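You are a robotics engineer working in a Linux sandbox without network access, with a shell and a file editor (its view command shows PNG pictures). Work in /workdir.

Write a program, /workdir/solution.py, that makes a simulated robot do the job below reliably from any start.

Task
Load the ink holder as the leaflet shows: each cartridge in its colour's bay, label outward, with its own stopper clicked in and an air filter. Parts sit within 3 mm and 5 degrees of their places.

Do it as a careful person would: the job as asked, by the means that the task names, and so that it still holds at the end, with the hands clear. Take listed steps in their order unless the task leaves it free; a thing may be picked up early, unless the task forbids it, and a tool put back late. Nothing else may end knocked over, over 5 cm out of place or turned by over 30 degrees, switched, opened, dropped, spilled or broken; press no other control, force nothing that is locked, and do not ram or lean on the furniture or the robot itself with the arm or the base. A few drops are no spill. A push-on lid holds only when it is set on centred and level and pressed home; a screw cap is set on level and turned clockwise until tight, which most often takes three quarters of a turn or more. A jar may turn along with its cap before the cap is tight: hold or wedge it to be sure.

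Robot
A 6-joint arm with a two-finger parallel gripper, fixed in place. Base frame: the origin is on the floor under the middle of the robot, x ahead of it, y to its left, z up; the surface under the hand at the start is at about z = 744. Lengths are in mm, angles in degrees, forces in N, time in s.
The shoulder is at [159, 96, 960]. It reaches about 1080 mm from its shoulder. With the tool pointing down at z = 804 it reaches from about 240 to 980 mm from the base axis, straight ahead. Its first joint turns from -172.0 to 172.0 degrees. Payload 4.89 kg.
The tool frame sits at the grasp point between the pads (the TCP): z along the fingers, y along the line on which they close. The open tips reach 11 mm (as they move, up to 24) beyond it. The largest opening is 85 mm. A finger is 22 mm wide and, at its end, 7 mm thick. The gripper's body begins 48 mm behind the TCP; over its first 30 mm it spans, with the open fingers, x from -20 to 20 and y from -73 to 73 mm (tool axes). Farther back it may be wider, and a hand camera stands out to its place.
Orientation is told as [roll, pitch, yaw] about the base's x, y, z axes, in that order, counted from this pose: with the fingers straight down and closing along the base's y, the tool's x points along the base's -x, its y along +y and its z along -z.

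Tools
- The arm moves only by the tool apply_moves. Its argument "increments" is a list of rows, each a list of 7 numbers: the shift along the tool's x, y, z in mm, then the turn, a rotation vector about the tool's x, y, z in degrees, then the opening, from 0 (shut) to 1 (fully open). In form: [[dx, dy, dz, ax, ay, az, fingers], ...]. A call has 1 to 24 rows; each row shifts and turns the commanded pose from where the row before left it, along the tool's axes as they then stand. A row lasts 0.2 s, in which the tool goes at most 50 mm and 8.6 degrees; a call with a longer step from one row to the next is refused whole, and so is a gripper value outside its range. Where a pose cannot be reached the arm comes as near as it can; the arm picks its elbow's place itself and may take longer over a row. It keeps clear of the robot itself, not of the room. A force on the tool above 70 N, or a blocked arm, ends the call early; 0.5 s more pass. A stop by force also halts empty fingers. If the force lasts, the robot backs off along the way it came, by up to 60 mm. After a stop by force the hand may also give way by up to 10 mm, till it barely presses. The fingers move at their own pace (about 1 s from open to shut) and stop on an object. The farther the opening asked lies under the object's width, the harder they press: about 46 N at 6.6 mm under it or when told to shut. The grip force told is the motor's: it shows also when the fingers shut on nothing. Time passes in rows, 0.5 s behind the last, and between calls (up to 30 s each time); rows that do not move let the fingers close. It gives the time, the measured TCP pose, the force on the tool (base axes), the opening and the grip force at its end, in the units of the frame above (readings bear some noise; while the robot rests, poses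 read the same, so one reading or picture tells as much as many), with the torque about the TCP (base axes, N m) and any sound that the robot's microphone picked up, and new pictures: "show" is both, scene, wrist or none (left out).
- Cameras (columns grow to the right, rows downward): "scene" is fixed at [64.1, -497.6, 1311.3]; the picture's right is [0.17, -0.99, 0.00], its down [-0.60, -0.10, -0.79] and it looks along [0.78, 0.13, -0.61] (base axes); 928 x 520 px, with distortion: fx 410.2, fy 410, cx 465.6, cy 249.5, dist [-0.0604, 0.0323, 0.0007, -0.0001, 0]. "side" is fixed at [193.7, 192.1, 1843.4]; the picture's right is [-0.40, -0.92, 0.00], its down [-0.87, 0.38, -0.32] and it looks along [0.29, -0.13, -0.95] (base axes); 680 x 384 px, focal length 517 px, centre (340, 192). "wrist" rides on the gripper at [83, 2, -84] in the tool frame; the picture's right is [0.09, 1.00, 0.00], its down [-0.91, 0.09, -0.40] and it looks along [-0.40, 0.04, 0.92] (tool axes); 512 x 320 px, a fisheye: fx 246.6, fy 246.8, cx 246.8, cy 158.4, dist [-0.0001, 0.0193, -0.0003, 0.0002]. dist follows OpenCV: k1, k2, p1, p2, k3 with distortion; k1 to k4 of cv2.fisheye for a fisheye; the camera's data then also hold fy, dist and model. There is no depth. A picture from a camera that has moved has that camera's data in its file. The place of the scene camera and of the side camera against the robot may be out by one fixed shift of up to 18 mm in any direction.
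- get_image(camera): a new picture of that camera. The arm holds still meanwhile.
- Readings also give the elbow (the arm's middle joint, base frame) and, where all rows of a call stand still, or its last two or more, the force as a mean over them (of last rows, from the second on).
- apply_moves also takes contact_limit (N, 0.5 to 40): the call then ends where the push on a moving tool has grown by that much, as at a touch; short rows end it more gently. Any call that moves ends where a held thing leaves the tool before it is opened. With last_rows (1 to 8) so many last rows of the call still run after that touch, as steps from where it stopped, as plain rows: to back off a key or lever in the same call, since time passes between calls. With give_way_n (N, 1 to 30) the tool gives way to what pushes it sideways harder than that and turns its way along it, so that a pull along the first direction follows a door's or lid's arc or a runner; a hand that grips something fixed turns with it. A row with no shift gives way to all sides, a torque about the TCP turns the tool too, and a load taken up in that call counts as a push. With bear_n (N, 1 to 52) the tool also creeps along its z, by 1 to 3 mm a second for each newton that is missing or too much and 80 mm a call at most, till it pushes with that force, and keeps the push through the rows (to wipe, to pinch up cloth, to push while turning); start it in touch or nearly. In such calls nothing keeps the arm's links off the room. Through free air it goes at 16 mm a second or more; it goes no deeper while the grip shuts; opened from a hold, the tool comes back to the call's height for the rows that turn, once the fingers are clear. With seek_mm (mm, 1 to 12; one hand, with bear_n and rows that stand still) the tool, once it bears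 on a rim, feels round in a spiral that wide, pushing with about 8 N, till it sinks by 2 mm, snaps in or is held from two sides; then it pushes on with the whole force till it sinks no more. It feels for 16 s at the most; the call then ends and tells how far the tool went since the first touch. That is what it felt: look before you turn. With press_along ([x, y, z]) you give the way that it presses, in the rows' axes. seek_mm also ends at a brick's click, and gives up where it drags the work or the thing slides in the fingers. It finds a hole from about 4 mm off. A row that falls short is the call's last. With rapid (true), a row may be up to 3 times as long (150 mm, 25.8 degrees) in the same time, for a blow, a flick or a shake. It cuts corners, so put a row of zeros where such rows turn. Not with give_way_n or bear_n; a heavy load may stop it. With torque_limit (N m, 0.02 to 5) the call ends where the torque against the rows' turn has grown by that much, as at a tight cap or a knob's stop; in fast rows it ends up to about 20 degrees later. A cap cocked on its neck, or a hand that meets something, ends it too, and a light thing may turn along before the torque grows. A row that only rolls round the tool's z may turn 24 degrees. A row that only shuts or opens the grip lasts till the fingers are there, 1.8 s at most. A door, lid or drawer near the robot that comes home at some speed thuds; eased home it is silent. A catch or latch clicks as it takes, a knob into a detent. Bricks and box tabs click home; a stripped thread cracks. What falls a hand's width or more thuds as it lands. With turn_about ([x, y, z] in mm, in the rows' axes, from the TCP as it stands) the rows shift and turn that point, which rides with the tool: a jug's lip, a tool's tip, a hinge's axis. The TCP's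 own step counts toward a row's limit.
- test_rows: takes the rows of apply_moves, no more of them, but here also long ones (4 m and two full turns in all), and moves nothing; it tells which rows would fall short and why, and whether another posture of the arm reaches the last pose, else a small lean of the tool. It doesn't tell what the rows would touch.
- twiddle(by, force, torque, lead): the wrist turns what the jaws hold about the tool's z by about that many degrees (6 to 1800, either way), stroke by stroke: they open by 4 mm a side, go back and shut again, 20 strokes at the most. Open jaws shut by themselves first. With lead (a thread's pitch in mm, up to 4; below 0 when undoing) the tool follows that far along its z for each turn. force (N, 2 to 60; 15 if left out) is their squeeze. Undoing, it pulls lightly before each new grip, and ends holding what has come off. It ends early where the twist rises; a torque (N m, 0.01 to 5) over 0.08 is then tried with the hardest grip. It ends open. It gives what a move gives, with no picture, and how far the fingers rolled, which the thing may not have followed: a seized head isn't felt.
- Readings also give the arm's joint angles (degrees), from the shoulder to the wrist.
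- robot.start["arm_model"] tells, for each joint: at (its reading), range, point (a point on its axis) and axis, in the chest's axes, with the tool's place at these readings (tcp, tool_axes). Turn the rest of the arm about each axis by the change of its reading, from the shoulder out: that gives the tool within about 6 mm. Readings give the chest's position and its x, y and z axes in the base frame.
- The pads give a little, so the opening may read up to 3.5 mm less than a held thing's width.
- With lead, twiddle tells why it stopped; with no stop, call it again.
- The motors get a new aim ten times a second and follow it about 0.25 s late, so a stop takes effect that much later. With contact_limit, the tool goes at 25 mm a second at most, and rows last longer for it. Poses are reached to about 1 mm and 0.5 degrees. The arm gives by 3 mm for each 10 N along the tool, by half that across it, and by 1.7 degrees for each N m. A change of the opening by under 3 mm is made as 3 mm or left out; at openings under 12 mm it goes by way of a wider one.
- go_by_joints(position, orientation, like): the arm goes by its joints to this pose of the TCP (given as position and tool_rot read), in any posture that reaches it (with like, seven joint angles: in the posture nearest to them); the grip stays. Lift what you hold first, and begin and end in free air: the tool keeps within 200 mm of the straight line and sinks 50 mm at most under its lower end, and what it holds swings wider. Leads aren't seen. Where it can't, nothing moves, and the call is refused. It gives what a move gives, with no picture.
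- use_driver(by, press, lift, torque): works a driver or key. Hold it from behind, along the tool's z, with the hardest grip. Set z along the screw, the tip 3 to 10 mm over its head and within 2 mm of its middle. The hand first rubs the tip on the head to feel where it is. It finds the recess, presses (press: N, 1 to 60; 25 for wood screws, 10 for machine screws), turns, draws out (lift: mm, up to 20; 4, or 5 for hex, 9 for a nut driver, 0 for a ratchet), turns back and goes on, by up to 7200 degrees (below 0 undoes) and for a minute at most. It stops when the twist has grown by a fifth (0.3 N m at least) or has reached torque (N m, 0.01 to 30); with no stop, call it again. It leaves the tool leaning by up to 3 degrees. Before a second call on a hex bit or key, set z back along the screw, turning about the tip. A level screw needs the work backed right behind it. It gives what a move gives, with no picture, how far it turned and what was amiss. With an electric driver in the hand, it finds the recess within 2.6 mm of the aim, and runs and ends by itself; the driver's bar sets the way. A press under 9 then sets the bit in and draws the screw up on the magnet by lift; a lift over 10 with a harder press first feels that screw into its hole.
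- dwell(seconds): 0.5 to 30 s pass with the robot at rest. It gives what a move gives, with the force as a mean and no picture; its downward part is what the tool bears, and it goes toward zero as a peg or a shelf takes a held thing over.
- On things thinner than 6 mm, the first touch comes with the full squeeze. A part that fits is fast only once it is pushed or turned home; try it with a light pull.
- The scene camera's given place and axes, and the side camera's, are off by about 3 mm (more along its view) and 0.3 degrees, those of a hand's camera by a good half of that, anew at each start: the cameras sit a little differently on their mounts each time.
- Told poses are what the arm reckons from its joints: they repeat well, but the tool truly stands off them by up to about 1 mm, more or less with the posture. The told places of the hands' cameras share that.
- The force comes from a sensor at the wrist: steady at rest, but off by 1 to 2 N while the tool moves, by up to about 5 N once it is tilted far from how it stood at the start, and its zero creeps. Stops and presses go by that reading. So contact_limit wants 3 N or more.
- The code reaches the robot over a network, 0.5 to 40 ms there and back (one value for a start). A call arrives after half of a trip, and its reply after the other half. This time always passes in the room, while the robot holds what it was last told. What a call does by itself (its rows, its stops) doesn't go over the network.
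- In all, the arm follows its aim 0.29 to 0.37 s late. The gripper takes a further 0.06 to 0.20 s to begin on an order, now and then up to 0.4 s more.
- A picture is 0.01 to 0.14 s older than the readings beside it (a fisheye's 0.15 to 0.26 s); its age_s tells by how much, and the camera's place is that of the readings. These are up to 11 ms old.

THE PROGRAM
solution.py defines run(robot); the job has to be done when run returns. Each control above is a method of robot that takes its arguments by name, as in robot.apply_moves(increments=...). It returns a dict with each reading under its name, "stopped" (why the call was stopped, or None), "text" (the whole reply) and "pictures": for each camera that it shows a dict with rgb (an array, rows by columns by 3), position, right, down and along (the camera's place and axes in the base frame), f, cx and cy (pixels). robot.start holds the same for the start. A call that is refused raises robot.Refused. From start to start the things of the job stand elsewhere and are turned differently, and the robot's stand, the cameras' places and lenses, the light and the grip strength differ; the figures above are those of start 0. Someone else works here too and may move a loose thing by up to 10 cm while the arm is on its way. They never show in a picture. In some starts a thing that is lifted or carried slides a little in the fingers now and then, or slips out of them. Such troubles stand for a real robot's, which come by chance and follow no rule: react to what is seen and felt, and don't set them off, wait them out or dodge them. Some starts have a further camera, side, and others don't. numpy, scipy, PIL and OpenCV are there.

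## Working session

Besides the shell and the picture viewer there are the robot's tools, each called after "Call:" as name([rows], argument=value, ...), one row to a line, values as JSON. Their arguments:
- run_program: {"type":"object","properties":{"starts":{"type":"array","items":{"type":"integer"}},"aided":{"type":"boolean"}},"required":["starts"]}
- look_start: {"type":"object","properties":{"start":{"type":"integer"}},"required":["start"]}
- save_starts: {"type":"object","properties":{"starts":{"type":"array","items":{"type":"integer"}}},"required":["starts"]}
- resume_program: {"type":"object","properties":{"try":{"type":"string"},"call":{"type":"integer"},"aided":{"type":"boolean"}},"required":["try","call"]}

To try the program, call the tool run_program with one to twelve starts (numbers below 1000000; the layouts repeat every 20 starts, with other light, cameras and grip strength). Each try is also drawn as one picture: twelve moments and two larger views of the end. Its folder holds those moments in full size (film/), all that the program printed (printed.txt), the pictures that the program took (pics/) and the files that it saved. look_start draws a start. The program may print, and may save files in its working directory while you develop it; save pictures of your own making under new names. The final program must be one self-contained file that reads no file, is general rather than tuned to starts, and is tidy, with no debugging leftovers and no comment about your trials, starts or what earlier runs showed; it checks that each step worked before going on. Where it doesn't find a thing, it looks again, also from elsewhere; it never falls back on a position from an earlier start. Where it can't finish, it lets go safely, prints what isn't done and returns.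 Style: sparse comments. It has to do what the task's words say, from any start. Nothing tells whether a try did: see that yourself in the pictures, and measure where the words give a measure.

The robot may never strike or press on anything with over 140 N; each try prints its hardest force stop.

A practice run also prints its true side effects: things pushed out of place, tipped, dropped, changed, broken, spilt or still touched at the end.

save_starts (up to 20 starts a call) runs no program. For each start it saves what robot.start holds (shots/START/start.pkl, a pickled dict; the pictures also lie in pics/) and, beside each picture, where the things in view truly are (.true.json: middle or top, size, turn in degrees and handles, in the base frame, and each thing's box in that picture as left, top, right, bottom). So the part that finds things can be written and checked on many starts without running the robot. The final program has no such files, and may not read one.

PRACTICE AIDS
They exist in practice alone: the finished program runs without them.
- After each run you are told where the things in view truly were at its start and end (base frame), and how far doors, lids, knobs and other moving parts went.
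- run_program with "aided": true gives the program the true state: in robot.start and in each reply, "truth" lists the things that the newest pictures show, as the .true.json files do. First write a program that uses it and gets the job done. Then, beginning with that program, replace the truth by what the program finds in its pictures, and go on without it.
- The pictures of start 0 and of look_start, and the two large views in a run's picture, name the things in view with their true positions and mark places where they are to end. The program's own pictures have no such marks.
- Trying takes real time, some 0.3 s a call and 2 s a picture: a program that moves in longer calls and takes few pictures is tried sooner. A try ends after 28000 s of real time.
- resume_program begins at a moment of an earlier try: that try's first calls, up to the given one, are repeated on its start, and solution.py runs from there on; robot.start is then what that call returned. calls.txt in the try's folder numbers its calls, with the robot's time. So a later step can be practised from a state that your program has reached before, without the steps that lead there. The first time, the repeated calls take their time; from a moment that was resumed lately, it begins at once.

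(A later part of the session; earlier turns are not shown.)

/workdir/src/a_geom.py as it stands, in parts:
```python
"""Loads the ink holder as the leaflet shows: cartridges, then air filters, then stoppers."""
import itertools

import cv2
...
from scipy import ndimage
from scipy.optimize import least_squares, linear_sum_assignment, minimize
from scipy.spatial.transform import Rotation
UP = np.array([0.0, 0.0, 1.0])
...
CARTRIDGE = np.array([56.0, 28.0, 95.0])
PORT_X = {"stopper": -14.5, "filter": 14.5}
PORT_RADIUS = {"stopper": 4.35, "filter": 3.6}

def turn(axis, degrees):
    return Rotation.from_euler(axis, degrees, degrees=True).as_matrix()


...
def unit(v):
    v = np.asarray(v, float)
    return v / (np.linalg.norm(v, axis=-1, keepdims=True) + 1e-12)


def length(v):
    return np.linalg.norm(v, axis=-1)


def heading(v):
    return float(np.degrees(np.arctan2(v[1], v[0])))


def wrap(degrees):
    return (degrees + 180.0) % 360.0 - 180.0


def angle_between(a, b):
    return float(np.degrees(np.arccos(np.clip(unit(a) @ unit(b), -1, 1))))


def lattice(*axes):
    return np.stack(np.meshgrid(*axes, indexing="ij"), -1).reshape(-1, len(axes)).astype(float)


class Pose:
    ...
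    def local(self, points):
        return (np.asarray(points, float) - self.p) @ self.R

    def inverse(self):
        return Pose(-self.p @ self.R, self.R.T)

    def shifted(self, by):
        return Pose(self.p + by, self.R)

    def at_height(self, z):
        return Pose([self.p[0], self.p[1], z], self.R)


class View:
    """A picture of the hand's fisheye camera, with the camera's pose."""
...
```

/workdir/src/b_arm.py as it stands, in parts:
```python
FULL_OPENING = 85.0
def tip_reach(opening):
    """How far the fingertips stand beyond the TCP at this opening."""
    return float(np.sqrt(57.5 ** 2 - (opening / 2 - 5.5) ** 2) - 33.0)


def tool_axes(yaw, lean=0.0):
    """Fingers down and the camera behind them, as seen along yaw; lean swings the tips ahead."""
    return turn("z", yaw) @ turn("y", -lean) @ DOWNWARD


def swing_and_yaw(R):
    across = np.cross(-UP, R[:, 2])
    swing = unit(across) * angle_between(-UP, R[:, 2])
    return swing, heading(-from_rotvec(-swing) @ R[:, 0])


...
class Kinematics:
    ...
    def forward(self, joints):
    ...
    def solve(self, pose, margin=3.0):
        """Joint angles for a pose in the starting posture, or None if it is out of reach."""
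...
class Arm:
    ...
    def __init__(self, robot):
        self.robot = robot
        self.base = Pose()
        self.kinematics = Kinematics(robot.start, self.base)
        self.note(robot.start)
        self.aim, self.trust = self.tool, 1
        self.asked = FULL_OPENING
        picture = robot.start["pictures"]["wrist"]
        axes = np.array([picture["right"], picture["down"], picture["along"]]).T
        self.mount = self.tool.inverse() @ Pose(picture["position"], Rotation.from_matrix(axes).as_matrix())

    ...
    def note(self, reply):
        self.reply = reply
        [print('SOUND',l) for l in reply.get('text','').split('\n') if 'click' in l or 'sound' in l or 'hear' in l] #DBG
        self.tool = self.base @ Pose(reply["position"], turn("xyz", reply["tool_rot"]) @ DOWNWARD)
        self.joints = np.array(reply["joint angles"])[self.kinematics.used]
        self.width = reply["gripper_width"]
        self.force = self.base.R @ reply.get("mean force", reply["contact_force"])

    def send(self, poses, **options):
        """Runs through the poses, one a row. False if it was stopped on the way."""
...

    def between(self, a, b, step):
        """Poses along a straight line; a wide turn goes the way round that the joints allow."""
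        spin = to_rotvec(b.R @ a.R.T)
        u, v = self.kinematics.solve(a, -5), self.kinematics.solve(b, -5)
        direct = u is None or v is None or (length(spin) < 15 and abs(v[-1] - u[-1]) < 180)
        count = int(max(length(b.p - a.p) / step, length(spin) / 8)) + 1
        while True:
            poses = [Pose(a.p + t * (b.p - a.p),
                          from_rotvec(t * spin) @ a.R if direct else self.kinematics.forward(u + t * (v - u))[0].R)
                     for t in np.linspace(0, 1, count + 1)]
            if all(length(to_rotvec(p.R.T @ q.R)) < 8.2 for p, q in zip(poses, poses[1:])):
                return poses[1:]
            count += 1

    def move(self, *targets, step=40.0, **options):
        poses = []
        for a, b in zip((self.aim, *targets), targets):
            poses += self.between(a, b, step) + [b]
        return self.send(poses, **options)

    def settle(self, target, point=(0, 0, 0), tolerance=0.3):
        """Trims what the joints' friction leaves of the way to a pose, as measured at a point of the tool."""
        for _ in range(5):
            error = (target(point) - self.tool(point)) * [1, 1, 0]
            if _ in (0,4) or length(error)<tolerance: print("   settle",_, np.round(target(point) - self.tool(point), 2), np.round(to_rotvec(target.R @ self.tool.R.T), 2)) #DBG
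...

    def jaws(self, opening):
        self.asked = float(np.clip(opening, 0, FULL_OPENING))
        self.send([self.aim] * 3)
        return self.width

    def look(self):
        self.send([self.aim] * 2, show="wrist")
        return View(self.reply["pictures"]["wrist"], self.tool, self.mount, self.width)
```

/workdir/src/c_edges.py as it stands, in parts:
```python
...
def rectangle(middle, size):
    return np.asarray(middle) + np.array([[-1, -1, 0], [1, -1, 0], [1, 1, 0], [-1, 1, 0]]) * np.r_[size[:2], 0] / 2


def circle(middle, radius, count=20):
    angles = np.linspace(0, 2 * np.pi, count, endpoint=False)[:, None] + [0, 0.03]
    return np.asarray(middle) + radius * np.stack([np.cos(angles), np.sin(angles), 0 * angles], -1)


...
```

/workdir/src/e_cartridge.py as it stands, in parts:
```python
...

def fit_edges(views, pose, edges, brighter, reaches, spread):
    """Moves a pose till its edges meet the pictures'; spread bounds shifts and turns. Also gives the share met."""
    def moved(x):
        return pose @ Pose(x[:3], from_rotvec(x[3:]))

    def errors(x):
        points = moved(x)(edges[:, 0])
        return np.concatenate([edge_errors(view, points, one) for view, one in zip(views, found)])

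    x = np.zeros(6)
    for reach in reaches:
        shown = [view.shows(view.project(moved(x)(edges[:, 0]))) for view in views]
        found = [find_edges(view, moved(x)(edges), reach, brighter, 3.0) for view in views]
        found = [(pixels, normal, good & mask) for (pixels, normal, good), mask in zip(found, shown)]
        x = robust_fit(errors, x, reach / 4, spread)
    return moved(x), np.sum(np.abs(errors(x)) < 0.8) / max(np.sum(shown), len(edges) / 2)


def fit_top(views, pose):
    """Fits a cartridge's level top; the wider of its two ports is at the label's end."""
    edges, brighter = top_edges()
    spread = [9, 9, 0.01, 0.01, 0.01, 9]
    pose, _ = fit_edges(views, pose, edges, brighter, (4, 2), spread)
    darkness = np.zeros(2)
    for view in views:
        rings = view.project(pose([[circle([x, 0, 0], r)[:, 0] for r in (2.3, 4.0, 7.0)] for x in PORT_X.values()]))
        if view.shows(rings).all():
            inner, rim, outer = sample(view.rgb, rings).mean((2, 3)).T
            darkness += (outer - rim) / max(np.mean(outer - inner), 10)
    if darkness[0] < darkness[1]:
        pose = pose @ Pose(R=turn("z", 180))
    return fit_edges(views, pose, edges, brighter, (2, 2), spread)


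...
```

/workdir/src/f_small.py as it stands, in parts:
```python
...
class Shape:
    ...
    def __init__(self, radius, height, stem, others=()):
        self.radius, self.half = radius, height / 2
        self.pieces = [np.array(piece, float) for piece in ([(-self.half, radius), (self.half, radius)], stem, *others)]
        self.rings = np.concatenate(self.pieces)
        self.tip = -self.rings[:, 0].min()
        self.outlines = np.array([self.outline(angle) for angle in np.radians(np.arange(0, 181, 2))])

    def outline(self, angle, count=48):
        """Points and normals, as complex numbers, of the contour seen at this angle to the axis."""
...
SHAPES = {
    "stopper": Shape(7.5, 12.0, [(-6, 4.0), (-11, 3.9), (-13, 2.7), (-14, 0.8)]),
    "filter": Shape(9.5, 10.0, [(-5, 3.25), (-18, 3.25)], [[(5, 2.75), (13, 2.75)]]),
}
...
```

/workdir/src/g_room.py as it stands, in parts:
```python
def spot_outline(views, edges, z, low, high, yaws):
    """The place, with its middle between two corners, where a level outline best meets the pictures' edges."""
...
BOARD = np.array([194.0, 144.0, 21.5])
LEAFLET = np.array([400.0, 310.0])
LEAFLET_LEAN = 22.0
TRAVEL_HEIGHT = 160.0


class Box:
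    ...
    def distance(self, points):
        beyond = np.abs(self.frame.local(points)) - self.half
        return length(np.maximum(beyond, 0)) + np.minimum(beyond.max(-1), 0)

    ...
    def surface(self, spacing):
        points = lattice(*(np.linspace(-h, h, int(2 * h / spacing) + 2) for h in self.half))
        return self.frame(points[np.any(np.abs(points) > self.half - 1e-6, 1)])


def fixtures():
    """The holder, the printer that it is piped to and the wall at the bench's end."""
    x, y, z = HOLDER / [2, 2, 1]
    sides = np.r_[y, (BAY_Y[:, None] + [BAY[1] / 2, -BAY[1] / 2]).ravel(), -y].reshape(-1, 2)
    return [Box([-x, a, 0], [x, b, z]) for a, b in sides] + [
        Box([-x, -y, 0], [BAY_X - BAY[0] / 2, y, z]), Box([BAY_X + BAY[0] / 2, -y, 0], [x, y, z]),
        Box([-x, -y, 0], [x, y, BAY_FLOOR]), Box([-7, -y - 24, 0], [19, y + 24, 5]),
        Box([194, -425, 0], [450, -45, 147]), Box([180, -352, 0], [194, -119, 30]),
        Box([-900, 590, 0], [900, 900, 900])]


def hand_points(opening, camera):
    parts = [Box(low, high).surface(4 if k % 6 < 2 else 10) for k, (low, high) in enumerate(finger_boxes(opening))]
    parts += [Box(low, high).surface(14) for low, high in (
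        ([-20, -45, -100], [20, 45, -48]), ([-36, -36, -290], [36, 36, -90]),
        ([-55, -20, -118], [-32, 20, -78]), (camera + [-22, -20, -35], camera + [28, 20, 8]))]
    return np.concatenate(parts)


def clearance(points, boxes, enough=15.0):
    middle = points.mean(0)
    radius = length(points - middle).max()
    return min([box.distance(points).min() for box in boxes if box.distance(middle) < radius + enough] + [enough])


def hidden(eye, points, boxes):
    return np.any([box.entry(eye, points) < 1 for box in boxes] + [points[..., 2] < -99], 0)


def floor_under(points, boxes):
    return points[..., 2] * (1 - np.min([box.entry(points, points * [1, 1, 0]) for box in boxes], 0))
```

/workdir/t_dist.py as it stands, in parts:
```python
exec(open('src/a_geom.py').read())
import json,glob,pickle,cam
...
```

```bash
cd /workdir
python - <<'E'
s=open('src/g_room.py').read()
s=s.replace('''LEAFLET = np.array([400.0, 310.0])
LEAFLET_LEAN = 22.0
TRAVEL_HEIGHT = 160.0
''','''WALL_Y = 590.0
''').replace("Box([-900, 590, 0], [900, 900, 900])]","Box([-900, WALL_Y - 10, 0], [900, 900, 900])]")
s=s.replace('''def hand_points(opening, camera):''','''def find_furnishings(views):
    """Boxes round the wooden board and the leaning leaflet."""
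    edges = outline(rectangle([0, 0, 0], BOARD), 4)
    _, board = spot_outline(views, edges, BOARD[2], (-150, -450), (120, -180), np.arange(-90, 90, 2))
    near = sorted(views, key=lambda view: length(view.pose.p - board.p))[:5]
    board, share = fit_edges(near, board, edges, 0, (4, 2, 2), LEVEL)
    foot = outline([[0, -200, 0], [0, 200, 0]], 4, closed=False)
    _, leaflet = spot_outline(views, foot, 4, (100, 120), (300, 350), np.arange(-25, 25))
    log('board', board.p, heading(board.R[:, 0]), share, 'leaflet', leaflet.p) #DBG
    found = [Box([0, -220, 0], [20, 220, 310], leaflet @ Pose(R=turn("y", 22)))]
    return found + [Box(-BOARD / [2, 2, 1], BOARD * [0.5, 0.5, 0], board)] * int(share > 0.4)


def hand_points(opening, camera):''')
s+='''

class Room:
    """Knows what stands where, and finds poses and ways for the arm that keep clear of it."""
    XS, YS = np.arange(-600, 500, 5.0), np.arange(-900, 900, 5.0)
    BALL = unit([v for v in lattice(*[[-1, 0, 1]] * 3) if v.any()])

    def __init__(self, arm):
        self.arm, self.fixed, self.things = arm, fixtures(), []

    def boxes(self, without=None):
        return self.fixed + [box for thing in self.things if thing is not without for box in thing.boxes()]

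    @functools.lru_cache(maxsize=None)
    def hand(self, opening):
        return hand_points(opening, self.arm.mount.p)

    def links(self, tool):
        """Points round the wrist and the forearm's end, or None where the arm cannot take the pose."""
        joints = self.arm.kinematics.solve(tool)
        if joints is None:
            return None
        _, _, elbow, forearm, wrist, _ = self.arm.kinematics.forward(joints)[1]
        middles = np.array([0.3 * elbow + 0.7 * forearm, forearm, wrist, tool([0, 0, -242])])
        return (middles[:, None] + 60 * self.BALL).reshape(-1, 3)

    def reaches(self, tool, boxes):
        """Whether the arm can take this pose and rise from it."""
        links = self.links(tool)
        return (links is not None and links[:, 2].min() > 30 and clearance(links, boxes) > 5
                and self.arm.kinematics.solve(tool.at_height(max(tool.p[2] + 30, 130))) is not None)

    def within_reach(self, tool):
        inward = unit((self.arm.kinematics.points[0] - tool.p) * [1, 1, 0])
        nearer = (tool.shifted(by * inward) for by in range(0, 400, 10))
        return next((pose for pose in nearer if self.arm.kinematics.solve(pose) is not None), None)

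    def ceiling(self, boxes):
        """For each place, the height from which on it is safe to pass."""
        heights = np.full((len(self.XS), len(self.YS)), 32.0)
        for box in (box for box in boxes if box.top < 500):
            reach = np.abs(box.frame.R) @ box.half
            i, j = (np.flatnonzero(abs(axis - box.frame.p[k]) <= reach[k]) for k, axis in enumerate((self.XS, self.YS)))
            tops = floor_under(lattice(self.XS[i], self.YS[j], [500]), [box]).reshape(len(i), len(j))
            heights[np.ix_(i, j)] = np.maximum(heights[np.ix_(i, j)], tops)
        return np.where(self.YS < WALL_Y - 5, ndimage.maximum_filter(heights, 7) + 12, 500)

    def route(self, start, end, body, boxes, low):
        """Poses that take a body of tool points from over the start to over the end, if need be round tall things."""
        ceiling = self.ceiling(boxes)

        def lowest(pose, points):
            i, j = (np.searchsorted(axis[:-1] + 2.5, points[:, k]) for k, axis in enumerate((self.XS, self.YS)))
            return pose.p[2] + (ceiling[i, j] - points[:, 2]).max()

        straight = [start] + self.arm.between(start, end, 15)
        shares = np.linspace(0, 1, len(straight))
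        options = []
        for aside, at in [(np.zeros(3), 0.5), *itertools.product(circle(0, min(100, 8 * len(shares)), 8)[:, 0], (0.3, 0.7))]:
            poses = [pose.shifted(aside * np.interp(t, [0, at, 1], [0, 1, 0])) for pose, t in zip(straight, shares)]
            heights = np.array([max(lowest(pose, pose(body)), 0 if low else pose.p[2]) for pose in poses])
            steps = length(np.diff([pose.p[:2] for pose in poses], axis=0))
            cost = heights.max() + 0.2 * steps.sum() + 0.02 * low * steps @ (heights[1:] - heights.min())
            options.append((cost + low * heights.mean(), poses, heights))
        _, poses, heights = min(options, key=lambda option: option[0])
        for k, pose in enumerate(poses):
            links = self.links(pose.at_height(heights[k])) if pose.R[2, 2] > -0.9 else None
            if links is not None:
                heights[k] = max(heights[k], lowest(pose.at_height(heights[k]), links))
        heights[0], heights[-1] = max(heights[0], start.p[2]), max(heights[-1], end.p[2])
        apart = np.abs(np.arange(len(poses))[:, None] - np.arange(len(poses)))
        heights = (heights - 18 * np.maximum(apart - 1, 0)).max(1)
        return [pose.at_height(z) for pose, z in zip(poses, heights)]

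    def vantage(self, place, without, earlier, slants=(30, 18, 6)):
        """A pose from which the camera sees a place from near by, and otherwise than in the earlier views."""
        boxes = self.boxes()
        near = [box for box in self.boxes(without) if box.distance(place) < 150]
        ring = np.array([point for point in circle(place, 8, 8)[:, 0] if clearance(point[None], near) > 0] + [place])
        options = []
        for side, slant, farther in lattice(np.arange(-150, 181, 30), slants, [0, 40, 90, 150]):
            way = turn("yz", [-slant, side]) @ UP
            eye = place + way * (165 + farther)
            alike = sum(max(0, 42 - angle_between(way, view.pose.p - place)) ** 2 / 8 for view in earlier)
            options.append((farther - slant + 0.1 * abs(side) + alike + 300 * hidden(eye, ring, near).mean(), eye))
        for _, eye in sorted(options, key=lambda option: option[0]):
            for yaw, lean in lattice([0, 45, -45, 90, -90, 135, -135], [0, -20, 20]):
                R = tool_axes(yaw, lean)
                tool = Pose(eye - R @ self.arm.mount.p, R)
                x, y, _ = unit((tool @ self.arm.mount).local(place))
                if abs(x) < 0.52 and -0.33 < y < 0.08:
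                    hand = tool(self.hand(FULL_OPENING))
                    if hand[:, 2].min() > 44 and clearance(hand, boxes) > 12 and self.reaches(tool, boxes):
                        return tool
        return None
'''
open('src/g_room.py','w').write(s)

s=open('src/a_geom.py').read()
s=s.replace("import itertools\n","import functools\nimport itertools\n").replace("least_squares, linear_sum_assignment, minimize","linear_sum_assignment")
s=s.replace('''def turn(axis''','''class Setback(Exception):
    """A step did not work out."""


def turn(axis''',1)
open('src/a_geom.py','w').write(s)

s=open('src/e_cartridge.py').read()
s=s.replace("    spread = [9, 9, 0.01, 0.01, 0.01, 9]\n","").replace("(4, 2), spread)","(4, 2), LEVEL)").replace("(2, 2), spread)","(2, 2), LEVEL)")
s=s.replace("def fit_edges(","LEVEL = (9, 9, 0.01, 0.01, 0.01, 9)\n\n\ndef fit_edges(")
open('src/e_cartridge.py','w').write(s)

s=open('src/b_arm.py').read()
s=s.replace("        [print('SOUND',l) for l in reply.get('text','').split('\\n') if 'click' in l or 'sound' in l or 'hear' in l] #DBG\n",
"        self.heard += [line for line in reply[\"text\"].splitlines() if line.startswith(\"heard\")]\n        dbg_note(self, reply) #DBG\n")
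s=s.replace("        self.base = Pose()\n","        self.base, self.heard = Pose(), []\n")
a=s.index("    def move("); b=s.index("    def jaws(")
s=s[:a]+'''    def move(self, *targets, step=40.0, **options):
        poses = [pose for a, b in zip((self.aim, *targets), targets) for pose in self.between(a, b, step)]
        return self.send(poses + poses[-1:], **options)

    def rest(self):
        """Holds still for a moment and gives the force."""
        self.send([self.aim] * 2)
        return self.force

'''+s[b:]
s=s.replace('''        return View(self.reply''','''        dbg_view(self) #DBG
        return View(self.reply''')
s=s.replace('''        u, v = self.kinematics.solve(a, -5), self.kinematics.solve(b, -5)
        direct = u is None or v is None or (length(spin) < 15 and abs(v[-1] - u[-1]) < 180)
''','''        u, v = (self.kinematics.solve(pose, -5) if by_joints else None for pose in (a, b))
        direct = u is None or v is None or (length(spin) < 15 and abs(v[-1] - u[-1]) < 180)
''').replace('''    def between(self, a, b, step):
        """Poses along a straight line; a wide turn goes the way round that the joints allow."""''','''    def between(self, a, b, step, by_joints=False):
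        """Poses along a straight line; by_joints makes a wide turn go the way round that the joints allow."""''')
open('src/b_arm.py','w').write(s)
s=open('src/g_room.py').read()
s=s.replace("self.arm.between(start, end, 15)","self.arm.between(start, end, 15, by_joints=True)")
open('src/g_room.py','w').write(s)
E
cat > src/h_plan.py <<'E'


class Thing:
    """A cartridge, stopper or filter; its z axis points up once it is in its place."""

    def __init__(self, kind, pose, tone=None):
        self.kind, self.pose, self.tone = kind, pose, tone
        self.colour, self.done, self.tries = None, False, 0
        if kind == "cartridge":
            self.blocks = [(-CARTRIDGE / [2, 2, 1], CARTRIDGE * [0.5, 0.5, 0])]
            self.points = Box(*self.blocks[0]).surface(7)
        else:
            pieces = SHAPES[kind].pieces
            self.blocks = [([-piece[0, 1], -piece[0, 1], piece[0, 0]], [piece[0, 1], piece[0, 1], piece[-1, 0]]) for piece in pieces]
            rings = np.concatenate([np.linspace(a, b, 4) for piece in pieces for a, b in zip(piece, piece[1:])])
            self.points = np.concatenate([circle(z * UP, radius, 24)[:, 0] for z, radius in rings])

    @property
    def tilt(self):
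        return angle_between(self.pose.R[:, 2], UP)

    def boxes(self):
        return [Box(low, high, self.pose) for low, high in self.blocks]


def along_axis(middle, axis):
    return Pose(middle, turn("yz", [angle_between(axis, UP), heading(axis)]))


class Grasp:
    """The pads closed on a point of a thing, which lies across and deep on them by so much."""

    def __init__(self, thing, R, point, across, deep, square):
        self.square = square
        on_pads = (thing.pose(thing.points) - point) @ R + [across, 0, -deep]
        inset = np.minimum(11 - abs(on_pads[:, 0]), -on_pads[:, 2])
        y = on_pads[inset > min(-1.5, inset.max() - 0.1), 1]
        self.width = round(2 * np.ptp(y)) / 2
        self.tool = Pose(point - R @ [across, -(y.min() + y.max()) / 2, tip_reach(self.width) - deep], R)
        self.in_hand = self.tool.inverse() @ thing.pose
        self.opening = None
        if thing.kind == "cartridge":
            self.hold = 4 - 0.01 * self.width - 0.03 * abs(deep - 30)
        elif square:
            line = self.in_hand(np.outer(np.linspace(-1, 1, 7) * SHAPES[thing.kind].half, UP))
            self.hold = np.clip(np.minimum(11 - abs(line[:, 0]), tip_reach(self.width) - line[:, 2]), 0, 4.5).mean()
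        else:
            self.hold = min(4, *(inset[abs(on_pads[:, 1] - side) < 0.7].max() for side in (y.min(), y.max())))

    def lean_for(self, tilt=0.0):
        """The lean of the hand at which the thing's axis has this tilt."""
        x, _, z = self.in_hand.R[:, 2]
        return wrap(180 - heading([z, -x]) + tilt)

    def overhang(self, thing, R):
        """How far the thing hangs below the fingers when the tool has these axes."""
        corners = lattice([-11, 11], [0], [tip_reach(self.width)])
        return (corners @ R[2]).min() - (self.in_hand(thing.points) @ R[2]).min()

    def tool_for(self, origin, R):
        return Pose(origin - R @ self.in_hand.p, R)


def deepest(point, R, across, floor):
    """How deep a point may lie on the pads before their corners meet the floor."""
    return (point[2] - floor - 1.2 - across * R[2, 0] - 11 * abs(R[2, 0])) / -R[2, 2]


def square_grasps(thing, floor):
    """Grasps that close square to the thing's axis, so that its pose in the hand is known."""
    axis, upright = thing.pose.R[:, 2], abs(thing.pose.R[2, 2]) > 0.97
    if thing.kind == "cartridge":
        closings = [way for way in thing.pose.R.T[:2] if abs(way[2]) < 0.72]
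        points = thing.pose([[0, 0, 0 if axis[2] > 0 else -CARTRIDGE[2]]] if upright else [[0, 0, -z] for z in (20, 35, 50, 70)])
        leans, places = np.arange(-45, 46, 15), lattice([0], [30, 18] if upright else [10])
    elif upright:
        closings, points = circle(0, 1, 24)[:12, 0], [thing.pose.p]
        leans, places = np.arange(-40, 41, 20), lattice([-6, -3, 0, 3, 6], [2, 3.7])
    else:
        closings, points = [unit(np.cross(axis, UP))], [thing.pose.p]
        leans, places = np.arange(-55, 56, 5), lattice(np.arange(-6, 7, 1.5), [1, 2.5, 4, 6])
    for way, sign, lean in itertools.product(closings, (1, -1), leans):
        down = unit(way * way[2] - UP)
        R = np.stack([np.cross(sign * way, down), sign * way, down], 1) @ turn("y", -lean)
        for point in points:
            for across, deep in {(across, min(deep, deepest(point, R, across, floor))) for across, deep in places}:
                yield Grasp(thing, R, point, across, deep, True)


def rough_grasps(thing, floor):
    """Grasps from any side, good enough to fetch a small part out of a tight place."""
    points = thing.pose(thing.points)
    middle = (points.min(0) + points.max(0)) / 2
    for yaw, lean in lattice(np.arange(-180, 180, 7.5), [0, 25]):
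        R = tool_axes(yaw, lean)
        for across in (-7, -4.5, 0, 4.5, 7):
            for deep in (deepest(middle, R, across, floor), middle[2] - points[:, 2].max() + 6):
                yield Grasp(thing, R, middle, across, deep, False)


class Planner:
    """Chooses grasps, and the poses at which a held thing goes into its place or onto the bench."""

    def __init__(self, room):
        self.room = room

    def best(self, thing, rated, usable):
        """The grasp that is best by its rating and the room it has, among the usable ones."""
        boxes, chosen, record, reached = self.room.boxes(thing), None, -np.inf, {}
        for rating, grasp in sorted(rated, key=lambda pair: -pair[0]):
            if rating + 1.8 <= record + 0.05:
                break
            key = grasp.tool.R.tobytes()
            if key not in reached:
                reached[key] = self.room.reaches(grasp.tool, boxes)
            for gap in (14, 8, 4) if reached[key] else ():
                hand = grasp.tool(self.room.hand(min(grasp.width + gap, FULL_OPENING)))
                far = length(hand - grasp.tool.p) > 50
                spare = min(clearance(hand[~far], boxes, 4), clearance(hand[far], boxes, 8) - 4, hand[far, 2].min() - 4)
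                reached[key] = spare > -20
                total = rating + 0.1 * min(gap, 10) + 0.2 * spare
                if spare > 0.7 and hand[:, 2].min() > 0.5 and total > record:
                    if not usable(grasp):
                        break
                    chosen, record, grasp.opening = grasp, total, grasp.width + gap
        return chosen

    @staticmethod
    def rating(grasp):
        swing, yaw = swing_and_yaw(grasp.tool.R)
        return grasp.hold - (length(swing) / 55) ** 2 - 0.002 * abs(yaw) - 0.02 * abs(grasp.in_hand.p[0])

    def grasp_to_insert(self, thing, floor, goal):
        rated = []
        for grasp in square_grasps(thing, floor):
            lean = grasp.lean_for()
            entry = grasp.overhang(thing, tool_axes(0, lean))
            if thing.kind == "cartridge":
                rated += [(self.rating(grasp), grasp)] * int(thing.tilt < 6 and abs(lean) < 20)
            elif abs(lean) < 73 and entry > 0.55 * SHAPES[thing.kind].stem and grasp.hold > 1.5:
                fully = min(entry / SHAPES[thing.kind].stem, 1.05)
                rated.append((self.rating(grasp) + 2 * fully + (fully > 1.04 and grasp.hold > 2.5), grasp))
        return self.best(thing, rated, lambda grasp: self.insertion(thing, grasp, goal))

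    def grasp_to_shift(self, thing, floor):
        rated = []
        for grasp in square_grasps(thing, floor):
            rests = self.rests(thing, grasp) if grasp.hold > 1.2 else []
            rated += [(self.rating(grasp) - cost, grasp) for cost, _ in rests[:1]]

        def usable(grasp):
            return self.setting(thing, grasp)
        chosen = self.best(thing, rated, usable)
        if chosen or thing.kind == "cartridge":
            return chosen
        askew = [(abs(grasp.in_hand.R[1, 2]), grasp) for grasp in rough_grasps(thing, floor) if grasp.hold > 1.5]
        return self.best(thing, [(self.rating(grasp) - 4 * s * np.sqrt(abs(1 - s * s)), grasp) for s, grasp in askew], usable)

    def insertion(self, thing, grasp, goal):
        """The tool's pose with the thing in its place, or None if the hand has no room there."""
        lean, boxes = grasp.lean_for(), self.room.boxes(thing)
        if thing.kind == "cartridge":
            yaws = [-heading(tool_axes(0, lean) @ grasp.in_hand.R[:, 0])]
        else:
            yaws = np.array([0, -35, 35, -20, 20, -50, 50, -90, 90, -135, 135, 180]) + 180 * (lean < -30)
        for yaw in yaws:
            tool = grasp.tool_for(goal, tool_axes(yaw, lean))
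            hand = tool(self.room.hand(grasp.width + 6))
            lift = UP * max(0, SEATED_Z + 2.5 - hand[:, 2].min()) * (thing.kind != "cartridge")
            if clearance(hand + lift, boxes) > (0.3 if thing.kind == "cartridge" else 2) and all(
                    self.room.reaches(Pose(tool.p + lift, turn("z", spare) @ tool.R), boxes) for spare in (-4, 4)):
                return tool
        return None

    @staticmethod
    def rests(thing, grasp):
        """Leans of the hand at which the thing can be let go on the bench, each with a cost, the best first."""
        if not grasp.square:
            return [(0, heading([-grasp.tool.R[2, 2], -grasp.tool.R[2, 0]]))]
        tilts = {"cartridge": {0: 0, 90: 3}, "stopper": {90: 0, 105: 0.3, 118: 0.8}, "filter": {90: 0, 75: 0.3, 100: 0.5}}
        options = []
        for (tilt, cost), sign in itertools.product([*tilts[thing.kind].items(), (thing.tilt, 6)], (1, -1)):
            lean = grasp.lean_for(sign * tilt)
            drop = max(0, 1 - grasp.overhang(thing, tool_axes(0, lean))) if abs(lean) < 56 else np.inf
            if drop < 4:
                options.append((cost + 0.3 * drop + (lean / 55) ** 2, lean))
        return sorted(options)

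    def free_spots(self, thing):
        spots = lattice([-115, -140, 120], np.arange(-250, 401, 25), [10])
        room = np.min([box.distance(spots) for box in self.room.boxes(thing)], 0)
        worth = np.minimum(room, 70) - 0.03 * length(spots - thing.pose.p) - 20 * (spots[:, 0] > 0)
        return spots[np.argsort(-worth)[:8]]

    def setting(self, thing, grasp):
        """The tool's pose with the thing set down on a free spot, where it cannot roll off the bench's front."""
        boxes = self.room.boxes(thing)
        for (_, lean), spot in itertools.product(self.rests(thing, grasp)[:2], self.free_spots(thing)):
            axis = tool_axes(0, lean) @ grasp.in_hand.R[:, 2]
            ahead = -axis if abs(axis[2]) < 0.9 else tool_axes(0, lean) @ grasp.in_hand.R[:, 0]
            for yaw in np.array([0, 30, -30, 180, 150, -150, 90, -90]) - heading(ahead):
                R = tool_axes(yaw, lean)
                points = grasp.in_hand(thing.points) @ R.T
                height = max(0, 1 - grasp.overhang(thing, R)) - points[:, 2].min()
                tool = Pose(spot - points.mean(0), R).at_height(height)
                hand = tool(self.room.hand(grasp.width + 12))
                if hand[:, 2].min() > 0.5 and clearance(hand, boxes) > 6 and self.room.reaches(tool, boxes):
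                    return tool
        return None
E
sed -i 's/        self.tip = -self.rings\[:, 0\].min()/&\n        self.stem, self.top = self.tip - self.half, self.rings[:, 0].max()/' src/f_small.py
sed -i 's/^PORT_X = /SEATED_Z = BAY_FLOOR + CARTRIDGE[2]\n&/' src/a_geom.py
ls runs/019_start105 runs/012_start105/pics | head -20; tail -3 runs/019_start105/calls.txt | cut -c1-300; df -h . | tail -1
```

```text
runs/012_start105/pics:
000_scene.json
000_scene.png
000_side.json
000_side.png
000_wrist.json
000_wrist.png
002_wrist.json
002_wrist.png
005_wrist.json
005_wrist.png
007_wrist.json
007_wrist.png
010_wrist.json
010_wrist.png
012_wrist.json
012_wrist.png
016_wrist.json
016_wrist.png
018_wrist.json
430 874.9 s apply_moves
431 876.4 s apply_moves
432 877.6 s apply_moves
/dev/vda        252G  3.7G   78G   5% /
```

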